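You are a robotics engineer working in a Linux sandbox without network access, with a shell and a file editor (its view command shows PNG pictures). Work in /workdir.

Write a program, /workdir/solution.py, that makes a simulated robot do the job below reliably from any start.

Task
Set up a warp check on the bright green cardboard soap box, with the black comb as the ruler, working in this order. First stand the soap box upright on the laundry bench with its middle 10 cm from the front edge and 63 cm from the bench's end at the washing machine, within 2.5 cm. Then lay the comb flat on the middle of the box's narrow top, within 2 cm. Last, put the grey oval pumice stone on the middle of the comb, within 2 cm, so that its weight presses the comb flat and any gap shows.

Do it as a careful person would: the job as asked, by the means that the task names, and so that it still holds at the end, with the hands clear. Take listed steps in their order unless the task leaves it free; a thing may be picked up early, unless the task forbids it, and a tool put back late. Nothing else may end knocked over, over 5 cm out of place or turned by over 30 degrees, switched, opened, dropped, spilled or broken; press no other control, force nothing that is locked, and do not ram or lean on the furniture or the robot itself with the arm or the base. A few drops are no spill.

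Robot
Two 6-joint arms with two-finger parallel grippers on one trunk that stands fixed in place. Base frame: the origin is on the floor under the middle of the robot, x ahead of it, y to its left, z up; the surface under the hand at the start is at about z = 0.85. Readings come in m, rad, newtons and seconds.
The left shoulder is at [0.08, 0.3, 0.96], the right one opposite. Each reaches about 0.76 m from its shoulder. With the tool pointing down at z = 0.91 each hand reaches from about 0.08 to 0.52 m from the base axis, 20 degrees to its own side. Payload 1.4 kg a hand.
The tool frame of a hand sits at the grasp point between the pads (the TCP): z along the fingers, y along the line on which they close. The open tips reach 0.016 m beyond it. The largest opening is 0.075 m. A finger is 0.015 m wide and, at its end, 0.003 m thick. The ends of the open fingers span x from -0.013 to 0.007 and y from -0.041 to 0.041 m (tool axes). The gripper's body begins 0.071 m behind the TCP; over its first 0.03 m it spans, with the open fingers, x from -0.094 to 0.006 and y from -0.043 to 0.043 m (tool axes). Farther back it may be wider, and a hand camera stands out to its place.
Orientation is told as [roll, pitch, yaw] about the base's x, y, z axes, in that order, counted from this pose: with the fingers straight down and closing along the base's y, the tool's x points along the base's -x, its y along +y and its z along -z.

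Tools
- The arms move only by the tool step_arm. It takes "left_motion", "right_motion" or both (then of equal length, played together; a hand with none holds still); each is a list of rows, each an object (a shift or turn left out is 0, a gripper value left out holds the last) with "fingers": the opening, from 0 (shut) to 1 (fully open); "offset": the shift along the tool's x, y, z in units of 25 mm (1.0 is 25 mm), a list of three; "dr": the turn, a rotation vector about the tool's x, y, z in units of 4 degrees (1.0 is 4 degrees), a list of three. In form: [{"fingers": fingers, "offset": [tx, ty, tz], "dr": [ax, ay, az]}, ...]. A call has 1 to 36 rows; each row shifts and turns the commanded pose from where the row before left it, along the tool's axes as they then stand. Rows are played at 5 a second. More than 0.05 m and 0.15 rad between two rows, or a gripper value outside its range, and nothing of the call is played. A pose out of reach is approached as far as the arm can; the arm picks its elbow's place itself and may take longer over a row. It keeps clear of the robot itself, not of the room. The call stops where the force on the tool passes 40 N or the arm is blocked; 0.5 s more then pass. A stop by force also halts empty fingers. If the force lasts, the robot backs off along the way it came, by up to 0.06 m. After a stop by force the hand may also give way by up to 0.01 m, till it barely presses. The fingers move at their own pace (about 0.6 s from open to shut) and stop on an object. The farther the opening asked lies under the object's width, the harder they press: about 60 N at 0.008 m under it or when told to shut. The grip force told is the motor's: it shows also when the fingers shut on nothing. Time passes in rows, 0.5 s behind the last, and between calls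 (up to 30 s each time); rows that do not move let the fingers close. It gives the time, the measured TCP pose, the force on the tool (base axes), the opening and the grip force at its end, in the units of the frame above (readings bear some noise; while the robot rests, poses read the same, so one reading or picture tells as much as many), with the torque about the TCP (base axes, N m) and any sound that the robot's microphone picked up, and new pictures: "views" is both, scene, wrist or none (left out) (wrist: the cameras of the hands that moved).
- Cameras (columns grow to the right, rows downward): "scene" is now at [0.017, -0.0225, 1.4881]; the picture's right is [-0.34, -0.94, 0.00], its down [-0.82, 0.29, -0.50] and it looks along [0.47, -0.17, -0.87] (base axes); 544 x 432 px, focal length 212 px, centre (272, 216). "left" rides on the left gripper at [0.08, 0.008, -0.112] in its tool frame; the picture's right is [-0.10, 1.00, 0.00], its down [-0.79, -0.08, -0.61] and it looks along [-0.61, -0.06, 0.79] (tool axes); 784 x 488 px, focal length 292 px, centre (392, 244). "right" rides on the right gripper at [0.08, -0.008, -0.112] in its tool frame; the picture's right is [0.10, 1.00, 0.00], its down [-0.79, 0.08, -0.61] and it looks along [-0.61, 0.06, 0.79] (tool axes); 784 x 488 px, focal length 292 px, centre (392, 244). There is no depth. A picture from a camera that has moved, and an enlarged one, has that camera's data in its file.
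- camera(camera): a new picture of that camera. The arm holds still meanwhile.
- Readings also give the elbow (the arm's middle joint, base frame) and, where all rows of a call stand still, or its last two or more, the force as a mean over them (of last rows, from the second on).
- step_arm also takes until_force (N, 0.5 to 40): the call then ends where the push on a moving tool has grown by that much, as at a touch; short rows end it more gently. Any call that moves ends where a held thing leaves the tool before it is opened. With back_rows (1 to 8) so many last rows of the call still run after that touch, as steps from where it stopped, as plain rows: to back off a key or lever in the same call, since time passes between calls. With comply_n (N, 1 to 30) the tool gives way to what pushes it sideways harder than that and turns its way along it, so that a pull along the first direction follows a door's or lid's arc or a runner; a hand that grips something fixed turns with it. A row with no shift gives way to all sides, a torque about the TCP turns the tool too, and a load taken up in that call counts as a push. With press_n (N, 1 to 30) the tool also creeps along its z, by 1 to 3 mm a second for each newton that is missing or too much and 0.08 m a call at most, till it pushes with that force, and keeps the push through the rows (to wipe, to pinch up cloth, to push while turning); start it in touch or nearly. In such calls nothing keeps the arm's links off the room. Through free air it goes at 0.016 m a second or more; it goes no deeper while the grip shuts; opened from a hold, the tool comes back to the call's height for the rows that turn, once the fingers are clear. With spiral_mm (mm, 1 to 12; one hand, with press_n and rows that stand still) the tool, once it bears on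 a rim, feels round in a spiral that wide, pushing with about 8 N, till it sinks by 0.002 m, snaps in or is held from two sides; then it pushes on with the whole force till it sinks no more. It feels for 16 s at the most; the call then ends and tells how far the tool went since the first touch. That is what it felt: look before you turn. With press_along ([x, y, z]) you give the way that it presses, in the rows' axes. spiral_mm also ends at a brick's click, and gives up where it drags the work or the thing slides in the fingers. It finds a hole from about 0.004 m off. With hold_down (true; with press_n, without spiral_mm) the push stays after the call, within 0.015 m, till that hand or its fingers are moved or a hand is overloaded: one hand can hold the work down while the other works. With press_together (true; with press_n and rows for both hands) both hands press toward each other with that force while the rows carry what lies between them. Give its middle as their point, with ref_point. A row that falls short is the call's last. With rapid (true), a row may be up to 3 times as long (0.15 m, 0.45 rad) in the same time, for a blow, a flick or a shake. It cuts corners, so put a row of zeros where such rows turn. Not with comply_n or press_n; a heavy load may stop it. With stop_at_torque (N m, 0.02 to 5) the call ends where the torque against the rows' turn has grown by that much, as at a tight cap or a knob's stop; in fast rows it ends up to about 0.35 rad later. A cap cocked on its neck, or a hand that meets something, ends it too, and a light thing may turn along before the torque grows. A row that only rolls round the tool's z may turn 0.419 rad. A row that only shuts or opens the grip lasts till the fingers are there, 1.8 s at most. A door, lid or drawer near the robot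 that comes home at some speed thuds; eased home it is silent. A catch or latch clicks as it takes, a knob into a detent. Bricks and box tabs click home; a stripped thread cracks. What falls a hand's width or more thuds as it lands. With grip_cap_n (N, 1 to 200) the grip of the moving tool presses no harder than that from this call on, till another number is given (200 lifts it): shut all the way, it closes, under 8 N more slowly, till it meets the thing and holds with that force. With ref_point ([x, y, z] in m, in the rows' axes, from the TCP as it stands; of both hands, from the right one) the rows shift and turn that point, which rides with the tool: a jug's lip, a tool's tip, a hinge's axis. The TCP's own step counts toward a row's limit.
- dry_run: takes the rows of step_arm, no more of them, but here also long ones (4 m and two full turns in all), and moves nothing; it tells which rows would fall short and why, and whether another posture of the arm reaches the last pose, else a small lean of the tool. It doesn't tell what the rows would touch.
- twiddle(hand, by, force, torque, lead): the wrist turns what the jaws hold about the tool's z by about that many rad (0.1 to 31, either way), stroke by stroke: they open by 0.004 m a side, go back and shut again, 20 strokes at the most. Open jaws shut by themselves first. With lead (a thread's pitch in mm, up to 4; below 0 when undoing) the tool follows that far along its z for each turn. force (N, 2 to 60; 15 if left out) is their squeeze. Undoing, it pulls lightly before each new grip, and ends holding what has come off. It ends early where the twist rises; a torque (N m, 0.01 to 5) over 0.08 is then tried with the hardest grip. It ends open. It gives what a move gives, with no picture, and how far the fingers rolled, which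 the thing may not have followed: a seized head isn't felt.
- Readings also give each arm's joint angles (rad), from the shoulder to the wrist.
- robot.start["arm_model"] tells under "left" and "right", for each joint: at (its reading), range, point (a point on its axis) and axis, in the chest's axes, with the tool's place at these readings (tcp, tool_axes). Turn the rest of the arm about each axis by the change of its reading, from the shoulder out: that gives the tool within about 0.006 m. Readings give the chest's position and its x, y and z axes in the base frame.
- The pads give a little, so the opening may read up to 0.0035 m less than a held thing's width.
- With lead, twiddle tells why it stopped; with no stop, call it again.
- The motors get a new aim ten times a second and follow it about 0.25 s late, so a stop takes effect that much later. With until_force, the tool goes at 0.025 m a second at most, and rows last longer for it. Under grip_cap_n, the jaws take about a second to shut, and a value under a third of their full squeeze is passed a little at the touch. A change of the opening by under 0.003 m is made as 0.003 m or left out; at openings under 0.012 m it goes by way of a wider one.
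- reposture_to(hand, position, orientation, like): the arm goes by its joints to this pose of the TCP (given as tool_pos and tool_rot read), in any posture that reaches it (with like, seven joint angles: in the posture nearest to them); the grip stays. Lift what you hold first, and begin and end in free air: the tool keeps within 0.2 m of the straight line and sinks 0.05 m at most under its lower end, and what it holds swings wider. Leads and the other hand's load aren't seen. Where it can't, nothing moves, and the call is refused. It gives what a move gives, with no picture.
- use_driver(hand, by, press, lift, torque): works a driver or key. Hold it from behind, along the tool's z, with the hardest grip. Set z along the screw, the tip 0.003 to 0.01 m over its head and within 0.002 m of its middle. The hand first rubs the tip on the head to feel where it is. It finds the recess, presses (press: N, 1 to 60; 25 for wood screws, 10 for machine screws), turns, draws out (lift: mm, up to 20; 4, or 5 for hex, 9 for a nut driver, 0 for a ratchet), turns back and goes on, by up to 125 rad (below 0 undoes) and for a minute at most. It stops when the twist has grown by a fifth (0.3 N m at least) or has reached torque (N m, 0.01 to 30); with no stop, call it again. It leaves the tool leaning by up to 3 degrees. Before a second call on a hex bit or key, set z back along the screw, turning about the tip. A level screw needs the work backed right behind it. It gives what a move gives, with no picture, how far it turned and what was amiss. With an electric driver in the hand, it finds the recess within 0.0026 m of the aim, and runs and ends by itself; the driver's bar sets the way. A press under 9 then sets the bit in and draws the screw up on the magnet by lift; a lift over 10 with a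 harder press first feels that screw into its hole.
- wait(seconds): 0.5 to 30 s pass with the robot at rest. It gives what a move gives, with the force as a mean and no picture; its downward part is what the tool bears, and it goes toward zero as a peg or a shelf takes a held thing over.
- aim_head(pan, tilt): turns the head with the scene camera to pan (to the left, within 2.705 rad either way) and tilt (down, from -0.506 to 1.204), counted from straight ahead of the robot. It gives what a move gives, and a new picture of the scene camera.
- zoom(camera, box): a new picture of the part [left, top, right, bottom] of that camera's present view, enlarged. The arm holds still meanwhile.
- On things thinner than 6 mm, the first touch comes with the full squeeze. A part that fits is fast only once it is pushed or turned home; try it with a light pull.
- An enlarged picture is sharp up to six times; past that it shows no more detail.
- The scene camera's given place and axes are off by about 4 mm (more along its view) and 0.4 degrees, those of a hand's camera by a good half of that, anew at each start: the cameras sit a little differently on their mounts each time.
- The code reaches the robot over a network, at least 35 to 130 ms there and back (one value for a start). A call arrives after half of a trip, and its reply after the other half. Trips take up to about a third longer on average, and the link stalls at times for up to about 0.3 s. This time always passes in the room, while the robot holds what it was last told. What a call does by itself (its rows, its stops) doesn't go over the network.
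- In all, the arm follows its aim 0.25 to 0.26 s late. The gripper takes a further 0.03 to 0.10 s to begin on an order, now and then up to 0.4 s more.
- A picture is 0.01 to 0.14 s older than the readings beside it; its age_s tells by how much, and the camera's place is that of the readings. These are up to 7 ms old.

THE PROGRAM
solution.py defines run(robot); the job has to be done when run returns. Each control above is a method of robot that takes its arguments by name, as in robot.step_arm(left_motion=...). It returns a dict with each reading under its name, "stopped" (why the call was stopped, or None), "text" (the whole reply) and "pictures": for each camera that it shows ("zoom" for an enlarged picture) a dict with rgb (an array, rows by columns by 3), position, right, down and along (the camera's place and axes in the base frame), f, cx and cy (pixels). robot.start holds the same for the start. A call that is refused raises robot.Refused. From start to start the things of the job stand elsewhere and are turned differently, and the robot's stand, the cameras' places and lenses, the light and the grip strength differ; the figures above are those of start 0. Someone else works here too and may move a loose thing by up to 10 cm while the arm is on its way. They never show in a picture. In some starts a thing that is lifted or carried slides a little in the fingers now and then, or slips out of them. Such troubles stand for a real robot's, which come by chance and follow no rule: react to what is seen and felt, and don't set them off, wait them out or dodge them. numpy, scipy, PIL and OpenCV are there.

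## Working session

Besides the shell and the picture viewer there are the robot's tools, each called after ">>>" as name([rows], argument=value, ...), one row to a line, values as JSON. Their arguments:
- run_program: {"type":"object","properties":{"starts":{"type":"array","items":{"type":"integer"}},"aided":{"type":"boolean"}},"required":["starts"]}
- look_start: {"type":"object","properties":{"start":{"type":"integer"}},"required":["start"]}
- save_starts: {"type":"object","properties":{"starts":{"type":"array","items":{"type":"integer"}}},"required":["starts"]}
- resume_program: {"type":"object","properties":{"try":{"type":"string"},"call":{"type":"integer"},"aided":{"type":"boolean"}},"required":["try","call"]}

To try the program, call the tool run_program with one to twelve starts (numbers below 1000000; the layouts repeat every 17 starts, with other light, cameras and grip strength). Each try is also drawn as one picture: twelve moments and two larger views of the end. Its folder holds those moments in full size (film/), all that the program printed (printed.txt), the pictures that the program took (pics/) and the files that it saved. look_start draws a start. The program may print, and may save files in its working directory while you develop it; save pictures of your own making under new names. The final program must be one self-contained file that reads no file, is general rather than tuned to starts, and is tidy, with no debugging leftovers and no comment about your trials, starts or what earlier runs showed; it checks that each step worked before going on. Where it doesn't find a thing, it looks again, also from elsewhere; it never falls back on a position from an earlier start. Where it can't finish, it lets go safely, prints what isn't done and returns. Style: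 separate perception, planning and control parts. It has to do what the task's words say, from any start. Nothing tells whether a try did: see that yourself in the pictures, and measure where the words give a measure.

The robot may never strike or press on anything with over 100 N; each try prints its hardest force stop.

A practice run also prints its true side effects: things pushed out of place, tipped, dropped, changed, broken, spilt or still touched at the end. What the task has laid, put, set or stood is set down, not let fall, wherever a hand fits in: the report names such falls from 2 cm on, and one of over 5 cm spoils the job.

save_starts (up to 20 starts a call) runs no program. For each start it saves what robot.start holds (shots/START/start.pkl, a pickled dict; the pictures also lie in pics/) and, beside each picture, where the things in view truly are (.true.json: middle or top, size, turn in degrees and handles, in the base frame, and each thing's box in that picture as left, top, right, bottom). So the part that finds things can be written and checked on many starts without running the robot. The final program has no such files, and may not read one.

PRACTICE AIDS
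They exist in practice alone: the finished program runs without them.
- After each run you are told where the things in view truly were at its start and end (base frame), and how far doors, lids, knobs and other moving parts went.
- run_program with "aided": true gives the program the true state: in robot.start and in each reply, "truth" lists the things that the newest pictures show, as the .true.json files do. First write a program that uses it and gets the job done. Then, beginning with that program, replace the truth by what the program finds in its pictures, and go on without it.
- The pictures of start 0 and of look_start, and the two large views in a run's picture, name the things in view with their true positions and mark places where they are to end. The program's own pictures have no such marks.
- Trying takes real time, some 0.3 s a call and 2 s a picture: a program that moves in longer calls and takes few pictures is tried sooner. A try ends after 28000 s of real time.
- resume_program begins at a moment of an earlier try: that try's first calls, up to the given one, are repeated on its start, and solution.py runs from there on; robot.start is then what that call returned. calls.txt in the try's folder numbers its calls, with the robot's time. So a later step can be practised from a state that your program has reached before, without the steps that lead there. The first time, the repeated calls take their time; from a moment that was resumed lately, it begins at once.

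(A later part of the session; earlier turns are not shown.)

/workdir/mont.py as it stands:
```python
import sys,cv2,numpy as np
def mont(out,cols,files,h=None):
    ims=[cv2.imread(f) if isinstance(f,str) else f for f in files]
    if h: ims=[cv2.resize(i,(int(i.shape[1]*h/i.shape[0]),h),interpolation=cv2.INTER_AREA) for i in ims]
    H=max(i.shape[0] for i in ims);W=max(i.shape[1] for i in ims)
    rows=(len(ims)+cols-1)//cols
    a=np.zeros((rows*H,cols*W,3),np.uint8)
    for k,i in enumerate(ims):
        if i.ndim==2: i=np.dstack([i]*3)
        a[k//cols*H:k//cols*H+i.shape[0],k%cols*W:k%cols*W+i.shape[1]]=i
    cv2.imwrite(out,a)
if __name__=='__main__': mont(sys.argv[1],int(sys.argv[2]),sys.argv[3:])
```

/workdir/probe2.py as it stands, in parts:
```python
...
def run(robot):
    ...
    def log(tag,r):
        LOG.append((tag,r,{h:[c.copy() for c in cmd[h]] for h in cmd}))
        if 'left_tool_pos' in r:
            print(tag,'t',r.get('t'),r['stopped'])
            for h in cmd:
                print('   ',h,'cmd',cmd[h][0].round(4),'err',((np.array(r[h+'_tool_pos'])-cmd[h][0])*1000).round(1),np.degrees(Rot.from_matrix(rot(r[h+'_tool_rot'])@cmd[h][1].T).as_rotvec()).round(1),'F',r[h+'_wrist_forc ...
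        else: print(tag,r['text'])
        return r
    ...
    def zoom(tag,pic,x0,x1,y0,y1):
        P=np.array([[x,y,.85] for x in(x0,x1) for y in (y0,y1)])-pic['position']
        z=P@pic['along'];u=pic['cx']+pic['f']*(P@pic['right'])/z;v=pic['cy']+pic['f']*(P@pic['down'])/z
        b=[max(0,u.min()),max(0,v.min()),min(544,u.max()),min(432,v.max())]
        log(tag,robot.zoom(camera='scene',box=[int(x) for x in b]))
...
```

View /workdir/v/a.png

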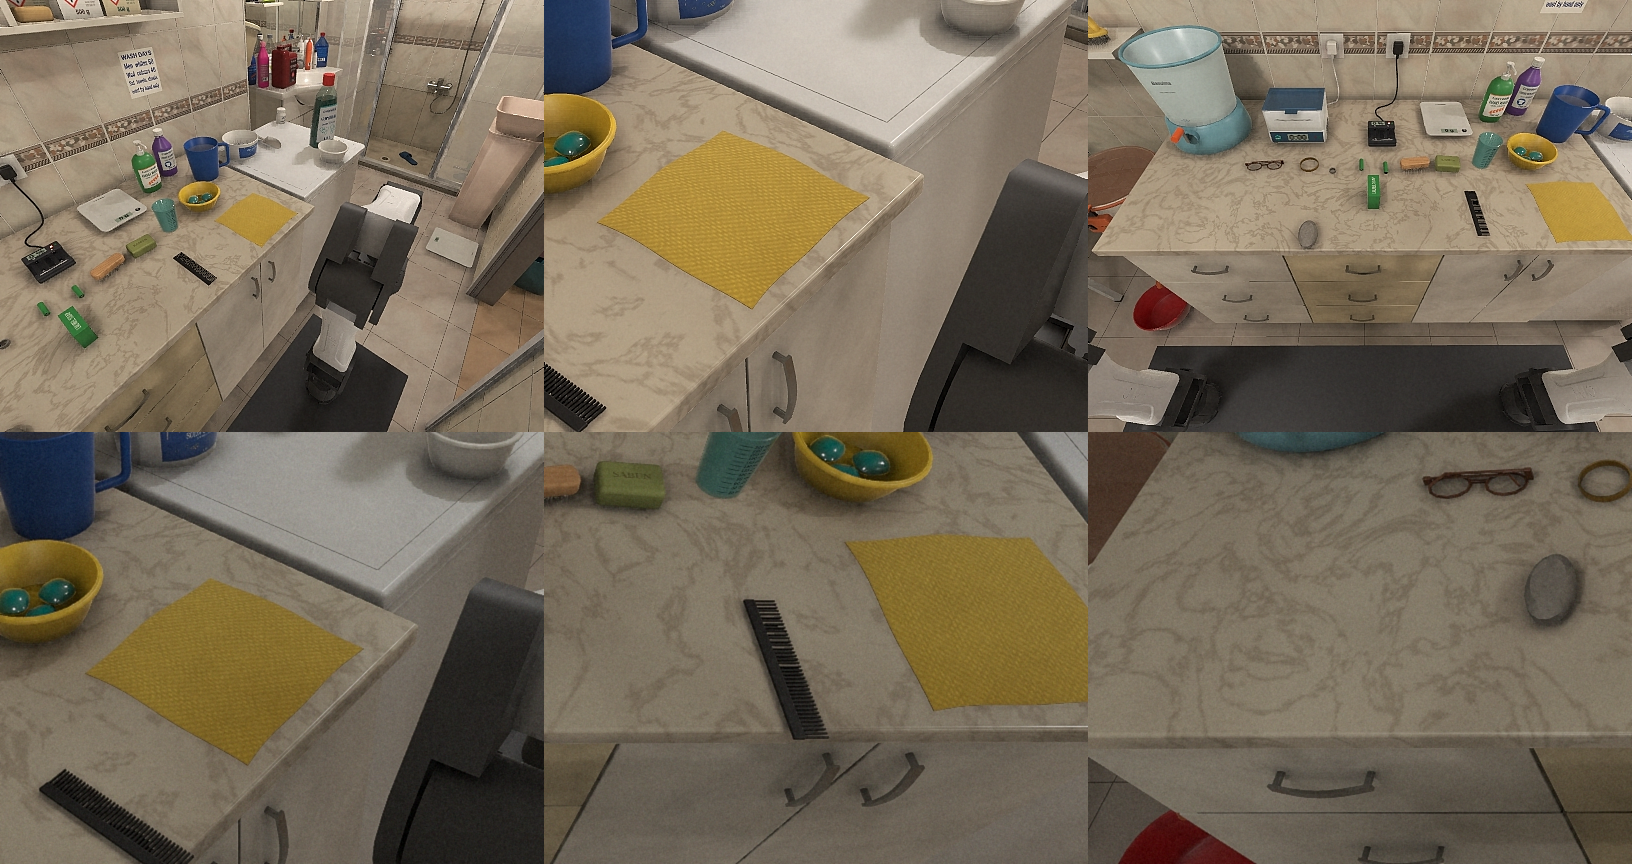

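```bash
cd /workdir && mkdir -p src && cat > src/a_head.py <<'E'
"""Warp check: stand the soap box at its mark, lay the comb on it, weigh it with the pumice.

The head camera maps the veins of the bench top. Matching a hand camera's picture to that
map gives the hand's true pose, which the motor readings miss by some degrees.
"""
import itertools
from dataclasses import dataclass, replace

import cv2
import numpy as np
from scipy import ndimage
from scipy.optimize import least_squares
from scipy.spatial.transform import Rotation

# ======================================================================================
# The job and its geometry (metres, radians, newtons)
# ======================================================================================

BENCH_Z = 0.85
FROM_FRONT = 0.10
FROM_END = 0.63

HANDS = ("right", "left")
MAX_OPENING = 0.075
TOOL_DOWN = np.diag([-1.0, 1.0, -1.0])
UP = np.array([0.0, 0.0, 1.0])


def turn(rotation_vector):
    return Rotation.from_rotvec(rotation_vector).as_matrix()


def turn_of(matrix):
    return Rotation.from_matrix(matrix).as_rotvec()


def wrap_half(angle):
    """The same line's direction within a quarter turn of zero."""
    return (angle + np.pi / 2) % np.pi - np.pi / 2


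@dataclass(frozen=True)
class Pose:
    R: np.ndarray
    p: np.ndarray

    @staticmethod
    def level(x, y, z, yaw):
        return Pose(turn([0, 0, yaw]), np.array([x, y, z], float))

    def __matmul__(self, other):
        return Pose(self.R @ other.R, self.R @ other.p + self.p)

    def inverse(self):
        return Pose(self.R.T, -self.R.T @ self.p)

    def apply(self, points):
        return np.asarray(points) @ self.R.T + self.p

    def shifted(self, shift):
        return Pose(self.R, self.p + shift)

    def nudged(self, step):
        """Shifted by step[:3] and turned in place by step[3:], both in the outer axes."""
        return Pose(turn(step[3:]) @ self.R, self.p + step[:3])

    def step_to(self, other):
        return np.r_[other.p - self.p, turn_of(other.R @ self.R.T)]

    @property
    def yaw(self):
        return np.arctan2(self.R[1, 0], self.R[0, 0])


IDENTITY = Pose(np.eye(3), np.zeros(3))


E
cat > src/b_views.py <<'E'
# ======================================================================================
# Perception: cameras and the bench top
# ======================================================================================

CELL = 0.001


@dataclass(frozen=True)
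class View:
    """A picture and the pinhole camera (axes: right, down, along) that took it."""
    rgb: np.ndarray
    pose: Pose
    focal: float
    centre: np.ndarray

    @staticmethod
    def of(picture):
        axes = np.column_stack([picture[key] for key in ("right", "down", "along")])
        pose = Pose(turn(turn_of(axes)), np.array(picture["position"], float))
        centre = np.array([picture["cx"], picture["cy"]]) - 0.5
        return View(np.asarray(picture["rgb"]), pose, picture["f"], centre)

    def at(self, pose):
        return replace(self, pose=pose)

    @property
    def size(self):
        return np.array(self.rgb.shape[1::-1])

    def project(self, points):
        local = self.pose.inverse().apply(points)
        return self.centre + self.focal * local[..., :2] / np.maximum(local[..., 2:], 0.005)

    def rays(self, pixels):
        flat = (np.asarray(pixels, float) - self.centre) / self.focal
        return np.concatenate([flat, np.ones_like(flat[..., :1])], -1) @ self.pose.R.T

    def ground(self, pixels, z=BENCH_Z):
        """Where the rays through these pixels meet the level plane at z."""
        rays = self.rays(pixels)
        return self.pose.p + rays * (z - self.pose.p[2]) / np.minimum(rays[..., 2:], -1e-3)


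class Grid:
    """A raster on the bench top; rows run along x and columns along y."""

    def __init__(self, x0, x1, y0, y1):
        self.origin = np.round(np.array([x0, y0]) / CELL) * CELL
        self.shape = (round((x1 - x0) / CELL), round((y1 - y0) / CELL))

    def points(self, cells=None):
        if cells is None:
            cells = np.stack(np.indices(self.shape), -1)
        xy = self.origin + np.asarray(cells) * CELL
        return np.concatenate([xy, np.full_like(xy[..., :1], BENCH_Z)], -1)

    def cells(self, points):
        return (np.asarray(points)[..., :2] - self.origin) / CELL

    def corners(self):
        return self.points(list(itertools.product((0, self.shape[0]), (0, self.shape[1]))))

    def rectify(self, view):
        """The picture as seen from straight above, and the cells that it covers."""
        pixels = np.clip(view.project(self.points()), -9, 9999).astype(np.float32)
        smooth = blur(view.rgb, 0.7)
        covered = ((pixels > 1) & (pixels < view.size - 2)).all(-1)
        return cv2.remap(smooth, pixels, None, cv2.INTER_LINEAR), covered


def blur(image, sigma):
    return cv2.GaussianBlur(image.astype(np.float32), (0, 0), sigma)


def grow(mask, radius):
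    """The mask grown by so many pixels, or shrunk where the radius is negative."""
    disc = cv2.getStructuringElement(cv2.MORPH_ELLIPSE, (2 * abs(radius) + 1,) * 2)
    return (cv2.dilate if radius > 0 else cv2.erode)(mask.astype(np.uint8), disc) > 0


def tones(rgb):
    """Log brightness, warmth (red over blue) and greenness of each pixel."""
    r, g, b = np.moveaxis(np.log(np.asarray(rgb, np.float32) + 4), -1, 0)
    return np.stack([(r + g + b) / 3, r - b, g - (r + b) / 2], -1)


def bench_tone(samples):
    """The commonest tone among pixels that mostly show the bench top."""
    samples = samples[::max(1, len(samples) // 20000)]
    samples = samples[samples[:, 0] > np.percentile(samples[:, 0], 85) - 0.6]
    tone = np.median(samples, 0)
    for _ in range(2):
        distance = np.linalg.norm(samples[:, 1:] - tone[1:], axis=1)
        tone = np.median(samples[distance <= np.percentile(distance, 60)], 0)
    return tone


def bench_like(relative):
    """Which tones, counted from the bench's own, may be its top in light or shade."""
    bright, warm, green = np.moveaxis(relative, -1, 0)
    return (bright > -0.7) & (np.abs(warm) < 0.2) & (np.abs(green) < 0.07)


def veins(rgb, covered):
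    """The fine pattern of the bench top in a rectified picture; zero off the bare top."""
    if covered.sum() < 1000:
        return np.zeros(covered.shape, np.float32)
    tone = tones(blur(rgb, 1.0))
    bare = grow(covered & bench_like(tone - bench_tone(tone[covered])), -3)
    bright = tone[..., 0]
    pattern = bright - blur(bright * bare, 4.0) / np.maximum(blur(bare, 4.0), 1e-3)
    return (np.tanh(pattern / 0.06) * bare).astype(np.float32)


def peak_of(scores):
    """The sub-pixel peak of a correlation surface, its height and its sharpness matrix."""
    i, j = np.unravel_index(scores.argmax(), scores.shape)
    if not (0 < i < scores.shape[0] - 1 and 0 < j < scores.shape[1] - 1):
        return None
    s = scores[i - 1:i + 2, j - 1:j + 2].astype(float)
    mixed = (s[0, 2] + s[2, 0] - s[0, 0] - s[2, 2]) / 4
    sharp = np.array([[2 * s[1, 1] - s[0, 1] - s[2, 1], mixed],
                      [mixed, 2 * s[1, 1] - s[1, 0] - s[1, 2]]])
    if np.linalg.det(sharp) < 1e-5:
        return None
    offset = np.linalg.solve(sharp, [(s[2, 1] - s[0, 1]) / 2, (s[1, 2] - s[1, 0]) / 2])
    return np.array([i, j]) + np.clip(offset, -1.5, 1.5), s[1, 1], sharp


def match_patches(moving, fixed, half, search, stride, least_score):
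    """Cells of one vein pattern, their places in the other, and a 2 x 2 weight for each."""
    padded = np.pad(fixed, search)
    found = []
    for i, j in itertools.product(*(range(half, n - half, stride) for n in moving.shape)):
        patch = moving[i - half:i + half + 1, j - half:j + half + 1]
        window = padded[i - half:i + half + 2 * search + 1, j - half:j + half + 2 * search + 1]
        if np.count_nonzero(patch) < 0.7 * patch.size or not window.any():
            continue
        peak = peak_of(cv2.matchTemplate(window, patch, cv2.TM_CCOEFF_NORMED))
        if peak and least_score < peak[1] < 1:
            place, score, sharp = peak
            weight = np.linalg.cholesky(sharp / (0.15 * (1.15 - score))).T
            found.append(((i, j), place - search + (i, j), weight))
    return [np.array(column, float) for column in zip(*found)] or [np.zeros((0, 2))] * 3


def weighted_gaps(weights, points, targets):
    """Gaps on the bench top, in about cells, with each patch's vague direction played down."""
    return np.einsum("nij,nj->ni", weights, (points - targets)[:, :2] / CELL)


def calibrate_head(views, grid):
    """The head camera's offset on its mount, from views of one area at several head poses."""
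    spread = np.r_[0.004, 0.004, 0.007, [np.radians(0.4)] * 3]
    offset = np.zeros(6)

    def corrected(step):
        return [view.at(view.pose @ IDENTITY.nudged(step)) for view in views]

    for search in (24, 5):
        now = corrected(offset)
        patterns = [veins(*grid.rectify(view)) for view in now]
        pairs = []
        for k in range(1, len(views)):
            cells, places, weights = match_patches(patterns[k], patterns[0], 20, search, 20, 0.55)
            if len(cells) >= 12:
                pairs.append((k, now[k].project(grid.points(cells)),
                              now[0].project(grid.points(places)), weights))

        def misfit(step):
            trial = corrected(step)
            gaps = [weighted_gaps(weights, trial[k].ground(own), trial[0].ground(first)).ravel()
                    for k, own, first, weights in pairs]
            return np.concatenate(gaps + [0.5 * step / spread])

        offset = least_squares(misfit, offset, loss="soft_l1", f_scale=0.5, x_scale=spread).x
    return IDENTITY.nudged(offset)


class BenchMap:
    """The bench top from above, put together from head pictures."""

    def __init__(self, grid):
        self.grid = grid
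        self.pattern = np.zeros(grid.shape, np.float32)
        self.count = np.zeros(grid.shape, np.float32)

    def add(self, view):
        pattern = veins(*self.grid.rectify(view))
        seen = pattern != 0
        self.count += seen
        self.pattern[seen] += (pattern - self.pattern)[seen] / self.count[seen]

    def crop(self, grid):
        i, j = np.round(self.grid.cells(grid.origin))
        shift = np.float32([[1, 0, -j], [0, 1, -i]])
        return cv2.warpAffine(self.pattern, shift, grid.shape[::-1], flags=cv2.INTER_NEAREST)

    def locate(self, view):
        """The true pose of a hand camera that is roughly at view.pose, or None."""
        x, y, _ = view.pose.p + 0.12 * view.pose.R[:, 2]
        grid = Grid(x - 0.22, x + 0.22, y - 0.26, y + 0.26)
        fixed = self.crop(grid)
        for half, search, slack in ((22, 36, 4.0), (18, 9, 1.5), (16, 4, 1.0)):
            rgb, covered = grid.rectify(view)
            away = np.linalg.norm(grid.points() - view.pose.p, axis=-1)
            covered &= away < 3.2 * (view.pose.p[2] - BENCH_Z)
            cells, places, weights = match_patches(veins(rgb, covered), fixed,
                                                   half, search, 14, 0.4)
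            if len(cells) < 12:
                return None
            pose, agreeing = fit_camera(view, view.project(grid.points(cells)),
                                        grid.points(places), weights, slack)
            view = view.at(pose)
        trace("locate", len(cells), agreeing)  # DEBUG
        return view.pose if agreeing >= max(18, 0.5 * len(cells)) else None


def fit_camera(view, pixels, targets, weights, slack):
    """The camera pose that puts pixels on their bench points, and how many of them agree."""
    spread = np.r_[[0.015] * 3, [np.radians(5)] * 3]
    _, keep = cv2.findHomography(view.ground(pixels)[:, :2] / CELL, targets[:, :2] / CELL,
                                 cv2.RANSAC, 2 * slack, maxIters=5000)
    keep = keep.ravel() > 0

    def gaps(step):
        return weighted_gaps(weights, view.at(view.pose.nudged(step)).ground(pixels), targets)

    def misfit(step):
        return np.r_[gaps(step)[keep].ravel() / slack, 0.2 * step / spread]

    step = np.zeros(6)
    for loss in ("soft_l1", "cauchy"):
        step = least_squares(misfit, step, loss=loss, f_scale=0.5, x_scale=spread).x
    return view.pose.nudged(step), int((np.linalg.norm(gaps(step), axis=1) < slack).sum())


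E
cat > lib.py <<'E'
import glob,pickle,json,time,sys
from mont import mont
TR=[]
def trace(*a): TR.append(a)
for f in sorted(glob.glob('/workdir/src/[a-y]_*.py')): exec(compile(open(f).read(),f,'exec'))
np.set_printoptions(suppress=True,linewidth=200)
def mmdeg(s): return np.r_[s[:3]*1000,np.degrees(s[3:])].round(1)
def truth(s):
    T={}
    for c in ['left','right','scene']:
        for t in json.load(open(f'/workdir/shots/{s%17}/pics/000_{c}.true.json'))['things']: T[t['name']]=t
    return T
def probe(p): return {t:r for t,r,c in pickle.load(open(f'/workdir/runs/{p}/log.pkl','rb'))}
E
cat > t1.py <<'E'
from lib import *
for s in (0,4,7,12):
    L=probe(f'004_start{s}')
    Z=lambda k:View.of(L[k]['pictures']['zoom'])
    g=Grid(.33,.72,-.3,.12)
    for ks in (['Dm','Amid','Bmid','Cmid','Emid'],['Dm','Amid','Bmid','Cmid'],['Dm','Amid','Bmid'],['Dm','Cmid','Emid'])[::-1]:
        t=time.time();M=calibrate_head([Z(k) for k in ks],g);st=IDENTITY.step_to(M)
        print(s,ks,(st[:3]*1000).round(1),np.degrees(st[3:]).round(2),round(time.time()-t,1))
    bm=BenchMap(Grid(.2,.85,-.8,.65))
    for k in['Dr','Dm','Dl','Aend','Amid','Bmid','Cmid']: bm.add(Z(k).at(Z(k).pose@M))
    pickle.dump((M.R,M.p),open(f'v/M{s}.pkl','wb'))
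    Ls=[L]+([probe('002_start0')] if s==0 else [])
    for LL in Ls:
      for k,r in LL.items():
        for h in HANDS:
            if h in r['pictures'] and k not in('f0.45',):
                v=View.of(r['pictures'][h]);t=time.time();TR.clear();P=bm.locate(v)
                tool=Pose(Rotation.from_euler('xyz',r[h+'_tool_rot']).as_matrix()@TOOL_DOWN,np.array(r[h+'_tool_pos']))
                print('  ',k,h,None if P is None else mmdeg(tool.step_to(P@v.pose.inverse()@tool)),TR,round(time.time()-t,1))
E
python3 t1.py
```

```text
0 ['Dm', 'Cmid', 'Emid'] [ 3.2 -3.   6.1] [0.12 0.23 0.06] 0.4
0 ['Dm', 'Amid', 'Bmid'] [ 3.3 -3.3  5.8] [0.1  0.2  0.05] 0.4
0 ['Dm', 'Amid', 'Bmid', 'Cmid'] [ 3.6 -3.3  6.1] [0.1  0.21 0.07] 0.5
0 ['Dm', 'Amid', 'Bmid', 'Cmid', 'Emid'] [ 3.5 -3.3  6.2] [0.09 0.22 0.07] 0.7
   start right [ 5.1  3.5 -1.2 -0.4  0.8  3.4] [('locate', 261, 215)] 0.4
   start left [ 2.7 -2.2  0.2  0.4  0.8 -3. ] [('locate', 291, 246)] 0.4
   up right [ 5.1  3.1 -1.8 -0.3  0.8  3.4] [('locate', 320, 287)] 0.4
   up left [ 3.6 -2.2 -0.3  0.5  0.6 -3.1] [('locate', 385, 358)] 0.5
   f0.0 right [ 5.   3.9 -1.4 -0.4  0.8  3.5] [('locate', 381, 346)] 0.5
   f0.0 left [ 3.4 -2.4 -0.5  0.4  0.7 -3. ] [('locate', 449, 417)] 0.5
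   start right [ 5.1  3.5 -1.2 -0.4  0.8  3.4] [('locate', 261, 215)] 0.3
   start left [ 2.7 -2.2  0.2  0.4  0.8 -3. ] [('locate', 291, 246)] 0.4
   up right [ 5.1  3.2 -1.8 -0.3  0.7  3.4] [('locate', 327, 296)] 0.4
   up left [ 4.  -2.2 -0.3  0.5  0.6 -3.2] [('locate', 409, 375)] 0.5
   over right [ 4.4  1.2 -2.  -1.3  1.   3.1] [('locate', 389, 349)] 0.4
   over left [ 2.8  0.9 -0.6  1.4  0.8 -2.8] [('locate', 437, 412)] 0.5
   over2 right [ 3.7  3.2 -1.9 -1.7  1.1  3.1] [('locate', 289, 269)] 0.3
   over2 left [ 3.6  1.9 -0.2  1.7  0.6 -2.7] [('locate', 409, 382)] 0.4
   over4 right [ 4.5 -0.2 -4.5 -3.2  0.7  2.7] [('locate', 310, 271)] 0.4
4 ['Dm', 'Cmid', 'Emid'] [-0.6  5.7 -3.4] [-0.05  0.06  0.02] 0.4
4 ['Dm', 'Amid', 'Bmid'] [-0.4  5.3 -4. ] [-0.02  0.09  0.07] 0.4
4 ['Dm', 'Amid', 'Bmid', 'Cmid'] [-0.5  5.5 -3.4] [-0.07  0.09  0.03] 0.5
4 ['Dm', 'Amid', 'Bmid', 'Cmid', 'Emid'] [-0.4  5.7 -3.6] [-0.04  0.06  0.03] 0.7
   start right [-2.8 -1.8 -1.7  2.1  2.8 -3.4] [('locate', 272, 235)] 0.4
   start left [ 0.5 -2.2  0.5 -0.7 -0.7 -2.6] [('locate', 319, 287)] 0.4
   up right [-2.8  0.  -1.9  2.   2.7 -3.3] [('locate', 355, 321)] 0.5
   up left [ 1.2 -2.2 -0.1 -0.7 -0.7 -2.6] [('locate', 423, 394)] 0.5
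   f0.0 right [-2.8 -0.1 -2.   2.1  2.7 -3.3] [('locate', 401, 351)] 0.5
   f0.0 left [ 0.7 -2.1 -0.  -0.7 -0.7 -2.7] [('locate', 480, 430)] 0.5
7 ['Dm', 'Cmid', 'Emid'] [-0.4  0.2  8.3] [ 0.1  -0.17 -0.18] 0.3
7 ['Dm', 'Amid', 'Bmid'] [-0.4  0.   7.7] [ 0.1  -0.22 -0.22] 0.3
7 ['Dm', 'Amid', 'Bmid', 'Cmid'] [ 0.1 -0.   8.2] [ 0.1  -0.2  -0.18] 0.5
7 ['Dm', 'Amid', 'Bmid', 'Cmid', 'Emid'] [-0.   0.1  8.2] [ 0.1  -0.19 -0.18] 0.6
   start right [-1.9  0.2  4.3 -2.8 -2.7  4.5] [('locate', 272, 251)] 0.3
   start left [-3.4  1.8  2.4 -1.3  3.1  1.9] [('locate', 383, 371)] 0.4
   up right [-2.1  0.3  3.6 -2.9 -2.6  4.7] [('locate', 366, 324)] 0.4
   up left [-2.7  0.6  2.  -1.3  3.1  1.8] [('locate', 518, 490)] 0.5
   f0.0 right [-2.4  0.1  3.8 -2.8 -2.6  4.5] [('locate', 429, 374)] 0.5
   f0.0 left [-3.   1.   1.9 -1.3  3.2  1.8] [('locate', 586, 547)] 0.6
12 ['Dm', 'Cmid', 'Emid'] [-1.1  5.3 -4.8] [-0.13  0.08  0.15] 0.4
12 ['Dm', 'Amid', 'Bmid'] [-0.7  5.3 -4.9] [-0.12  0.04  0.12] 0.4
12 ['Dm', 'Amid', 'Bmid', 'Cmid'] [-0.5  5.2 -4.9] [-0.12  0.05  0.15] 0.6
12 ['Dm', 'Amid', 'Bmid', 'Cmid', 'Emid'] [-0.7  5.4 -4.9] [-0.11  0.05  0.14] 0.7
   start right [-0.7  0.2 -0.9 -0.4 -1.7  0.8] [('locate', 239, 196)] 0.4
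   start left [-0.6 -0.1 -3.7  1.9  0.6  1.5] [('locate', 233, 227)] 0.4
   up right [-0.7  0.  -1.6 -0.4 -1.8  0.7] [('locate', 307, 243)] 0.5
   up left [-0.2 -0.4 -4.2  2.   0.5  1.4] [('locate', 329, 280)] 0.5
   f0.0 right [-0.9 -0.3 -1.7 -0.4 -1.7  0.7] [('locate', 378, 308)] 0.5
   f0.0 left [-0.3  0.3 -4.1  2.   0.6  1.5] [('locate', 387, 349)] 0.5
```

```bash
cd /workdir
cat > t2.py <<'E'
from lib import *
def toolpose(r,h): return Pose(Rotation.from_euler('xyz',r[h+'_tool_rot']).as_matrix()@TOOL_DOWN,np.array(r[h+'_tool_pos']))
def find_tip(view, guess):
    half, fine = 24, 4
    u, v = np.round(guess).astype(int) - half
    grey = view.rgb[v:v + 2 * half + 12, u:u + 2 * half].mean(-1)
    grey = cv2.resize(blur(grey, 0.6), None, fx=fine, fy=fine, interpolation=cv2.INTER_CUBIC)
    finger, behind = np.percentile(grey, (8, 70))
    labels, _ = ndimage.label(grey < (finger + behind) / 2)
    if behind < 1.8 * finger or not labels[-1].any():
        return None
    blob = labels == np.bincount(labels[-1])[1:].argmax() + 1
    widths = blob.sum(1) / fine
    top = np.argmax(widths >= 2.5)
    column = np.flatnonzero(blob[top + 2 * fine]).mean()
    return np.array([u, v]) + (np.array([column, top]) + 0.5) / fine - 0.5, widths[top+4*fine], widths[top+12*fine]
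A={h:[] for h in HANDS}
for s in range(17):
    r=pickle.load(open(f'shots/{s}/start.pkl','rb'))
    for h in HANDS:
        v=View.of(r['pictures'][h]);v=v.at(toolpose(r,h).inverse()@v.pose)
        o=[find_tip(v,v.project([.004,sg*.039,.014])) for sg in(-1,1)]
        if None in o: print(s,h,'none');continue
        ra=v.rays([x[0] for x in o])
        t=np.linalg.lstsq(np.c_[-ra[0],ra[1]],[0,.078,0],rcond=None)[0]
        P=v.pose.p+ra*t[:,None]
        A[h].append(P.mean(0))
        if h=='right':print(s,h,(P.mean(0)*1000).round(1),((P[1]-P[0])*1000).round(1),[x[1:] for x in np.array([[0,*x[1:]] for x in o]).tolist()])
for h in HANDS: print(h,np.mean(A[h],0)*1000,np.median(A[h],0)*1000,np.std(A[h],0)*1000)
for s in (0,4,7,12):
  L=probe(f'004_start{s}')
  for h in HANDS:
    out=[]
    for sg in(-1,1):
        rows=[];rhs=[]
        for k in('up','f0.45'):
            r=L[k];v=View.of(r['pictures'][h]);v=v.at(toolpose(r,h).inverse()@v.pose);w=r[h+'_grip_width']
            d=v.rays(find_tip(v,v.project([.004,sg*(w/2+.001),.014]))[0]);d/=np.linalg.norm(d);Q=np.eye(3)-np.outer(d,d)
            rows.append(Q);rhs.append(Q@(v.pose.p-[0,sg*w/2,0]))
        out.append(np.linalg.lstsq(np.vstack(rows),np.concatenate(rhs),rcond=None)[0]*1000)
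    print(s,h,np.round(out,1).tolist(),[L[k][h+'_grip_width'] for k in('up','f0.45','f0.0')])
L=probe('004_start0');h='right'
r=L['up'];v=View.of(r['pictures'][h]);v=v.at(toolpose(r,h).inverse()@v.pose);print(v.pose)
for n,sg,a,b in[('base outer',1,(598,345),(530,342)),('mid outer',1,(552,288),(497,290)),('base outer',-1,(142,348),(224,358)),('inner far',1,(460,337),(417,338)),('inner far',-1,(294,337),(339,338))]:
    rows=[];rhs=[]
    for px,w in((a,.075),(b,.0338)):
        d=v.rays(px);d/=np.linalg.norm(d);Q=np.eye(3)-np.outer(d,d);rows.append(Q);rhs.append(Q@(v.pose.p-[0,sg*w/2,0]))
    print(n,(np.linalg.lstsq(np.vstack(rows),np.concatenate(rhs),rcond=None)[0]*1000).round(0))
E
python3 t2.py
```

```text
0 right [10.  -2.7 12.9] [-0.2 78.  -0.1] [[9.75, 18.0], [9.5, 17.5]]
1 right [ 8.   1.1 11.2] [-0. 78. -0.] [[9.5, 17.0], [10.0, 18.5]]
2 right [ 7.4 -1.2 13.2] [ 0.3 78.   0.2] [[8.0, 16.0], [9.5, 17.5]]
3 right [ 7.9 -3.   9.1] [ 0.1 78.   0. ] [[10.0, 17.75], [9.75, 18.0]]
4 right [ 5.8  0.  12.5] [-0.1 78.  -0. ] [[9.75, 17.25], [10.0, 17.75]]
5 right [ 5.2  1.9 13.7] [-0.2 78.  -0.1] [[9.0, 16.25], [9.5, 18.25]]
6 right [ 5.1 -3.5 15.4] [-0.1 78.  -0.1] [[9.5, 17.25], [9.25, 17.0]]
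7 right [ 5.2 -0.3 25.7] [ 9.5 76.5  5.2] [[9.25, 16.25], [12.75, 28.75]]
8 right [10.8  1.1 12.4] [-0.5 78.  -0.3] [[9.75, 17.5], [10.25, 18.5]]
9 right [ 9.  -0.  12.6] [-0. 78. -0.] [[9.5, 17.5], [10.0, 18.25]]
10 right [ 9.7  0.9 12.9] [-0.3 78.  -0.2] [[9.5, 17.0], [9.5, 17.75]]
11 right [ 2.3  5.4 26. ] [-6.7 77.2 -3.6] [[1.5, 11.75], [9.25, 17.75]]
12 right [ 7.6 -0.1 12.9] [-0.2 78.  -0.1] [[9.75, 17.25], [10.0, 18.5]]
13 right [ 5.2  1.2 14.9] [-0.2 78.  -0.1] [[9.5, 16.75], [9.25, 18.0]]
14 right [ 3.3  0.1 18.9] [-0.1 78.  -0. ] [[9.25, 16.5], [9.0, 17.0]]
15 right [ 6.8 -1.5 12.7] [ 0.1 78.   0. ] [[9.25, 17.25], [9.25, 17.5]]
16 right [-4.   1.9 23.2] [ 4.2 77.7  2.6] [[15.25, 9.0], [9.25, 17.25]]
right [ 6.2011796   0.08069463 15.3170204 ] [ 6.77237159  0.03289865 12.94347976] [3.40767782 2.07427024 4.90149365]
left [ 7.02074375 -0.1567875  13.38338692] [ 7.2199964  -0.03272043 13.87294416] [2.35742766 1.31645336 3.41350503]
0 right [[8.8, -4.5, 15.5], [10.8, -1.4, 11.4]] [0.0751, 0.0336, 0.0]
0 left [[7.7, -0.7, 15.1], [7.2, 2.9, 16.5]] [0.0751, 0.0333, 0.0]
4 right [[13.1, -0.2, -0.3], [4.8, 1.9, 13.7]] [0.0751, 0.0337, 0.0]
4 left [[8.2, -2.1, 16.5], [8.3, 1.3, 16.3]] [0.0751, 0.0337, 0.0]
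7 right [[4.3, 0.3, 16.6], [21.1, -2.6, -2.8]] [0.075, 0.0342, 0.0]
7 left [[3.7, -1.5, 15.6], [2.2, 1.7, 18.2]] [0.075, 0.0333, 0.0]
12 right [[-77.1, -27.5, 164.6], [7.2, 1.7, 13.6]] [0.0751, 0.0337, 0.0]
12 left [[6.9, -1.9, 12.3], [6.8, 1.9, 12.3]] [0.0751, 0.0337, 0.0]
Pose(R=array([[ 0.09767852, -0.7867879 , -0.60944541],
       [ 0.99521798,  0.07738446,  0.05960544],
       [ 0.00026476, -0.61235321,  0.79058426]]), p=array([ 0.080069  , -0.00776313, -0.11218979]))
base outer [ 10.  22. -63.]
mid outer [  8.  20. -39.]
base outer [  8. -27. -70.]
inner far [-36.  -1. -31.]
inner far [-40.  -4. -32.]
```

```bash
cd /workdir
cat > t3.py <<'E'
from lib import *
ims=[];ims2=[]
def add(v,c):
    g=Grid(.42,.6,-.4,.4);rgb,cov=g.rectify(v);ref=bench_tone(tones(rgb)[cov])
    px=v.project(np.array(c));r=v.focal*.075/((np.array(c)-v.pose.p)@v.pose.R[:,2])
    t=tones(blur(v.rgb,1.2))-ref
    M=np.float32([[100/r,0,100-px[0]*100/r],[0,100/r,100-px[1]*100/r]])
    w=lambda i:cv2.warpAffine(i,M,(200,200))
    print(ref.round(2),np.median(w(t)[85:115,90:110].reshape(-1,3),0).round(3),w(t)[85:115,90:110].reshape(-1,3).std(0).round(3))
    ims.append(w(v.rgb)[...,::-1]);ims2.append(np.clip(128-w(t)[...,1]*700,0,255).astype(np.uint8))
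for s,k in((0,'Dm'),(4,'Dl'),(7,'Dl'),(12,'D')):
    L=probe(f'004_start{s}');add(View.of(list(L[k]['pictures'].values())[0]),truth(s)['pumice stone']['centre'])
for s in(0,4,7,12):
    L=probe(f'004_start{s}');add(View.of(L['up']['pictures']['left']),truth(s)['pumice stone']['centre'])
mont('v/a.png',8,ims+ims2)
E
python3 t3.py
```

```text
[4.8  0.23 0.04] [-0.274 -0.075 -0.018] [0.013 0.004 0.003]
[4.76 0.24 0.04] [-0.303 -0.064 -0.02 ] [0.024 0.008 0.006]
[4.82 0.17 0.05] [-0.302 -0.069 -0.02 ] [0.015 0.004 0.002]
[5.03 0.28 0.04] [-0.268 -0.074 -0.024] [0.011 0.004 0.002]
[4.86 0.31 0.04] [-0.612 -0.019 -0.013] [0.017 0.005 0.003]
[4.93 0.27 0.05] [-1.106 -0.091 -0.009] [0.027 0.011 0.008]
[4.87 0.31 0.03] [-0.211 -0.081 -0.02 ] [0.02  0.004 0.003]
[4.9  0.19 0.05] [-0.679 -0.026 -0.012] [0.071 0.006 0.006]
```

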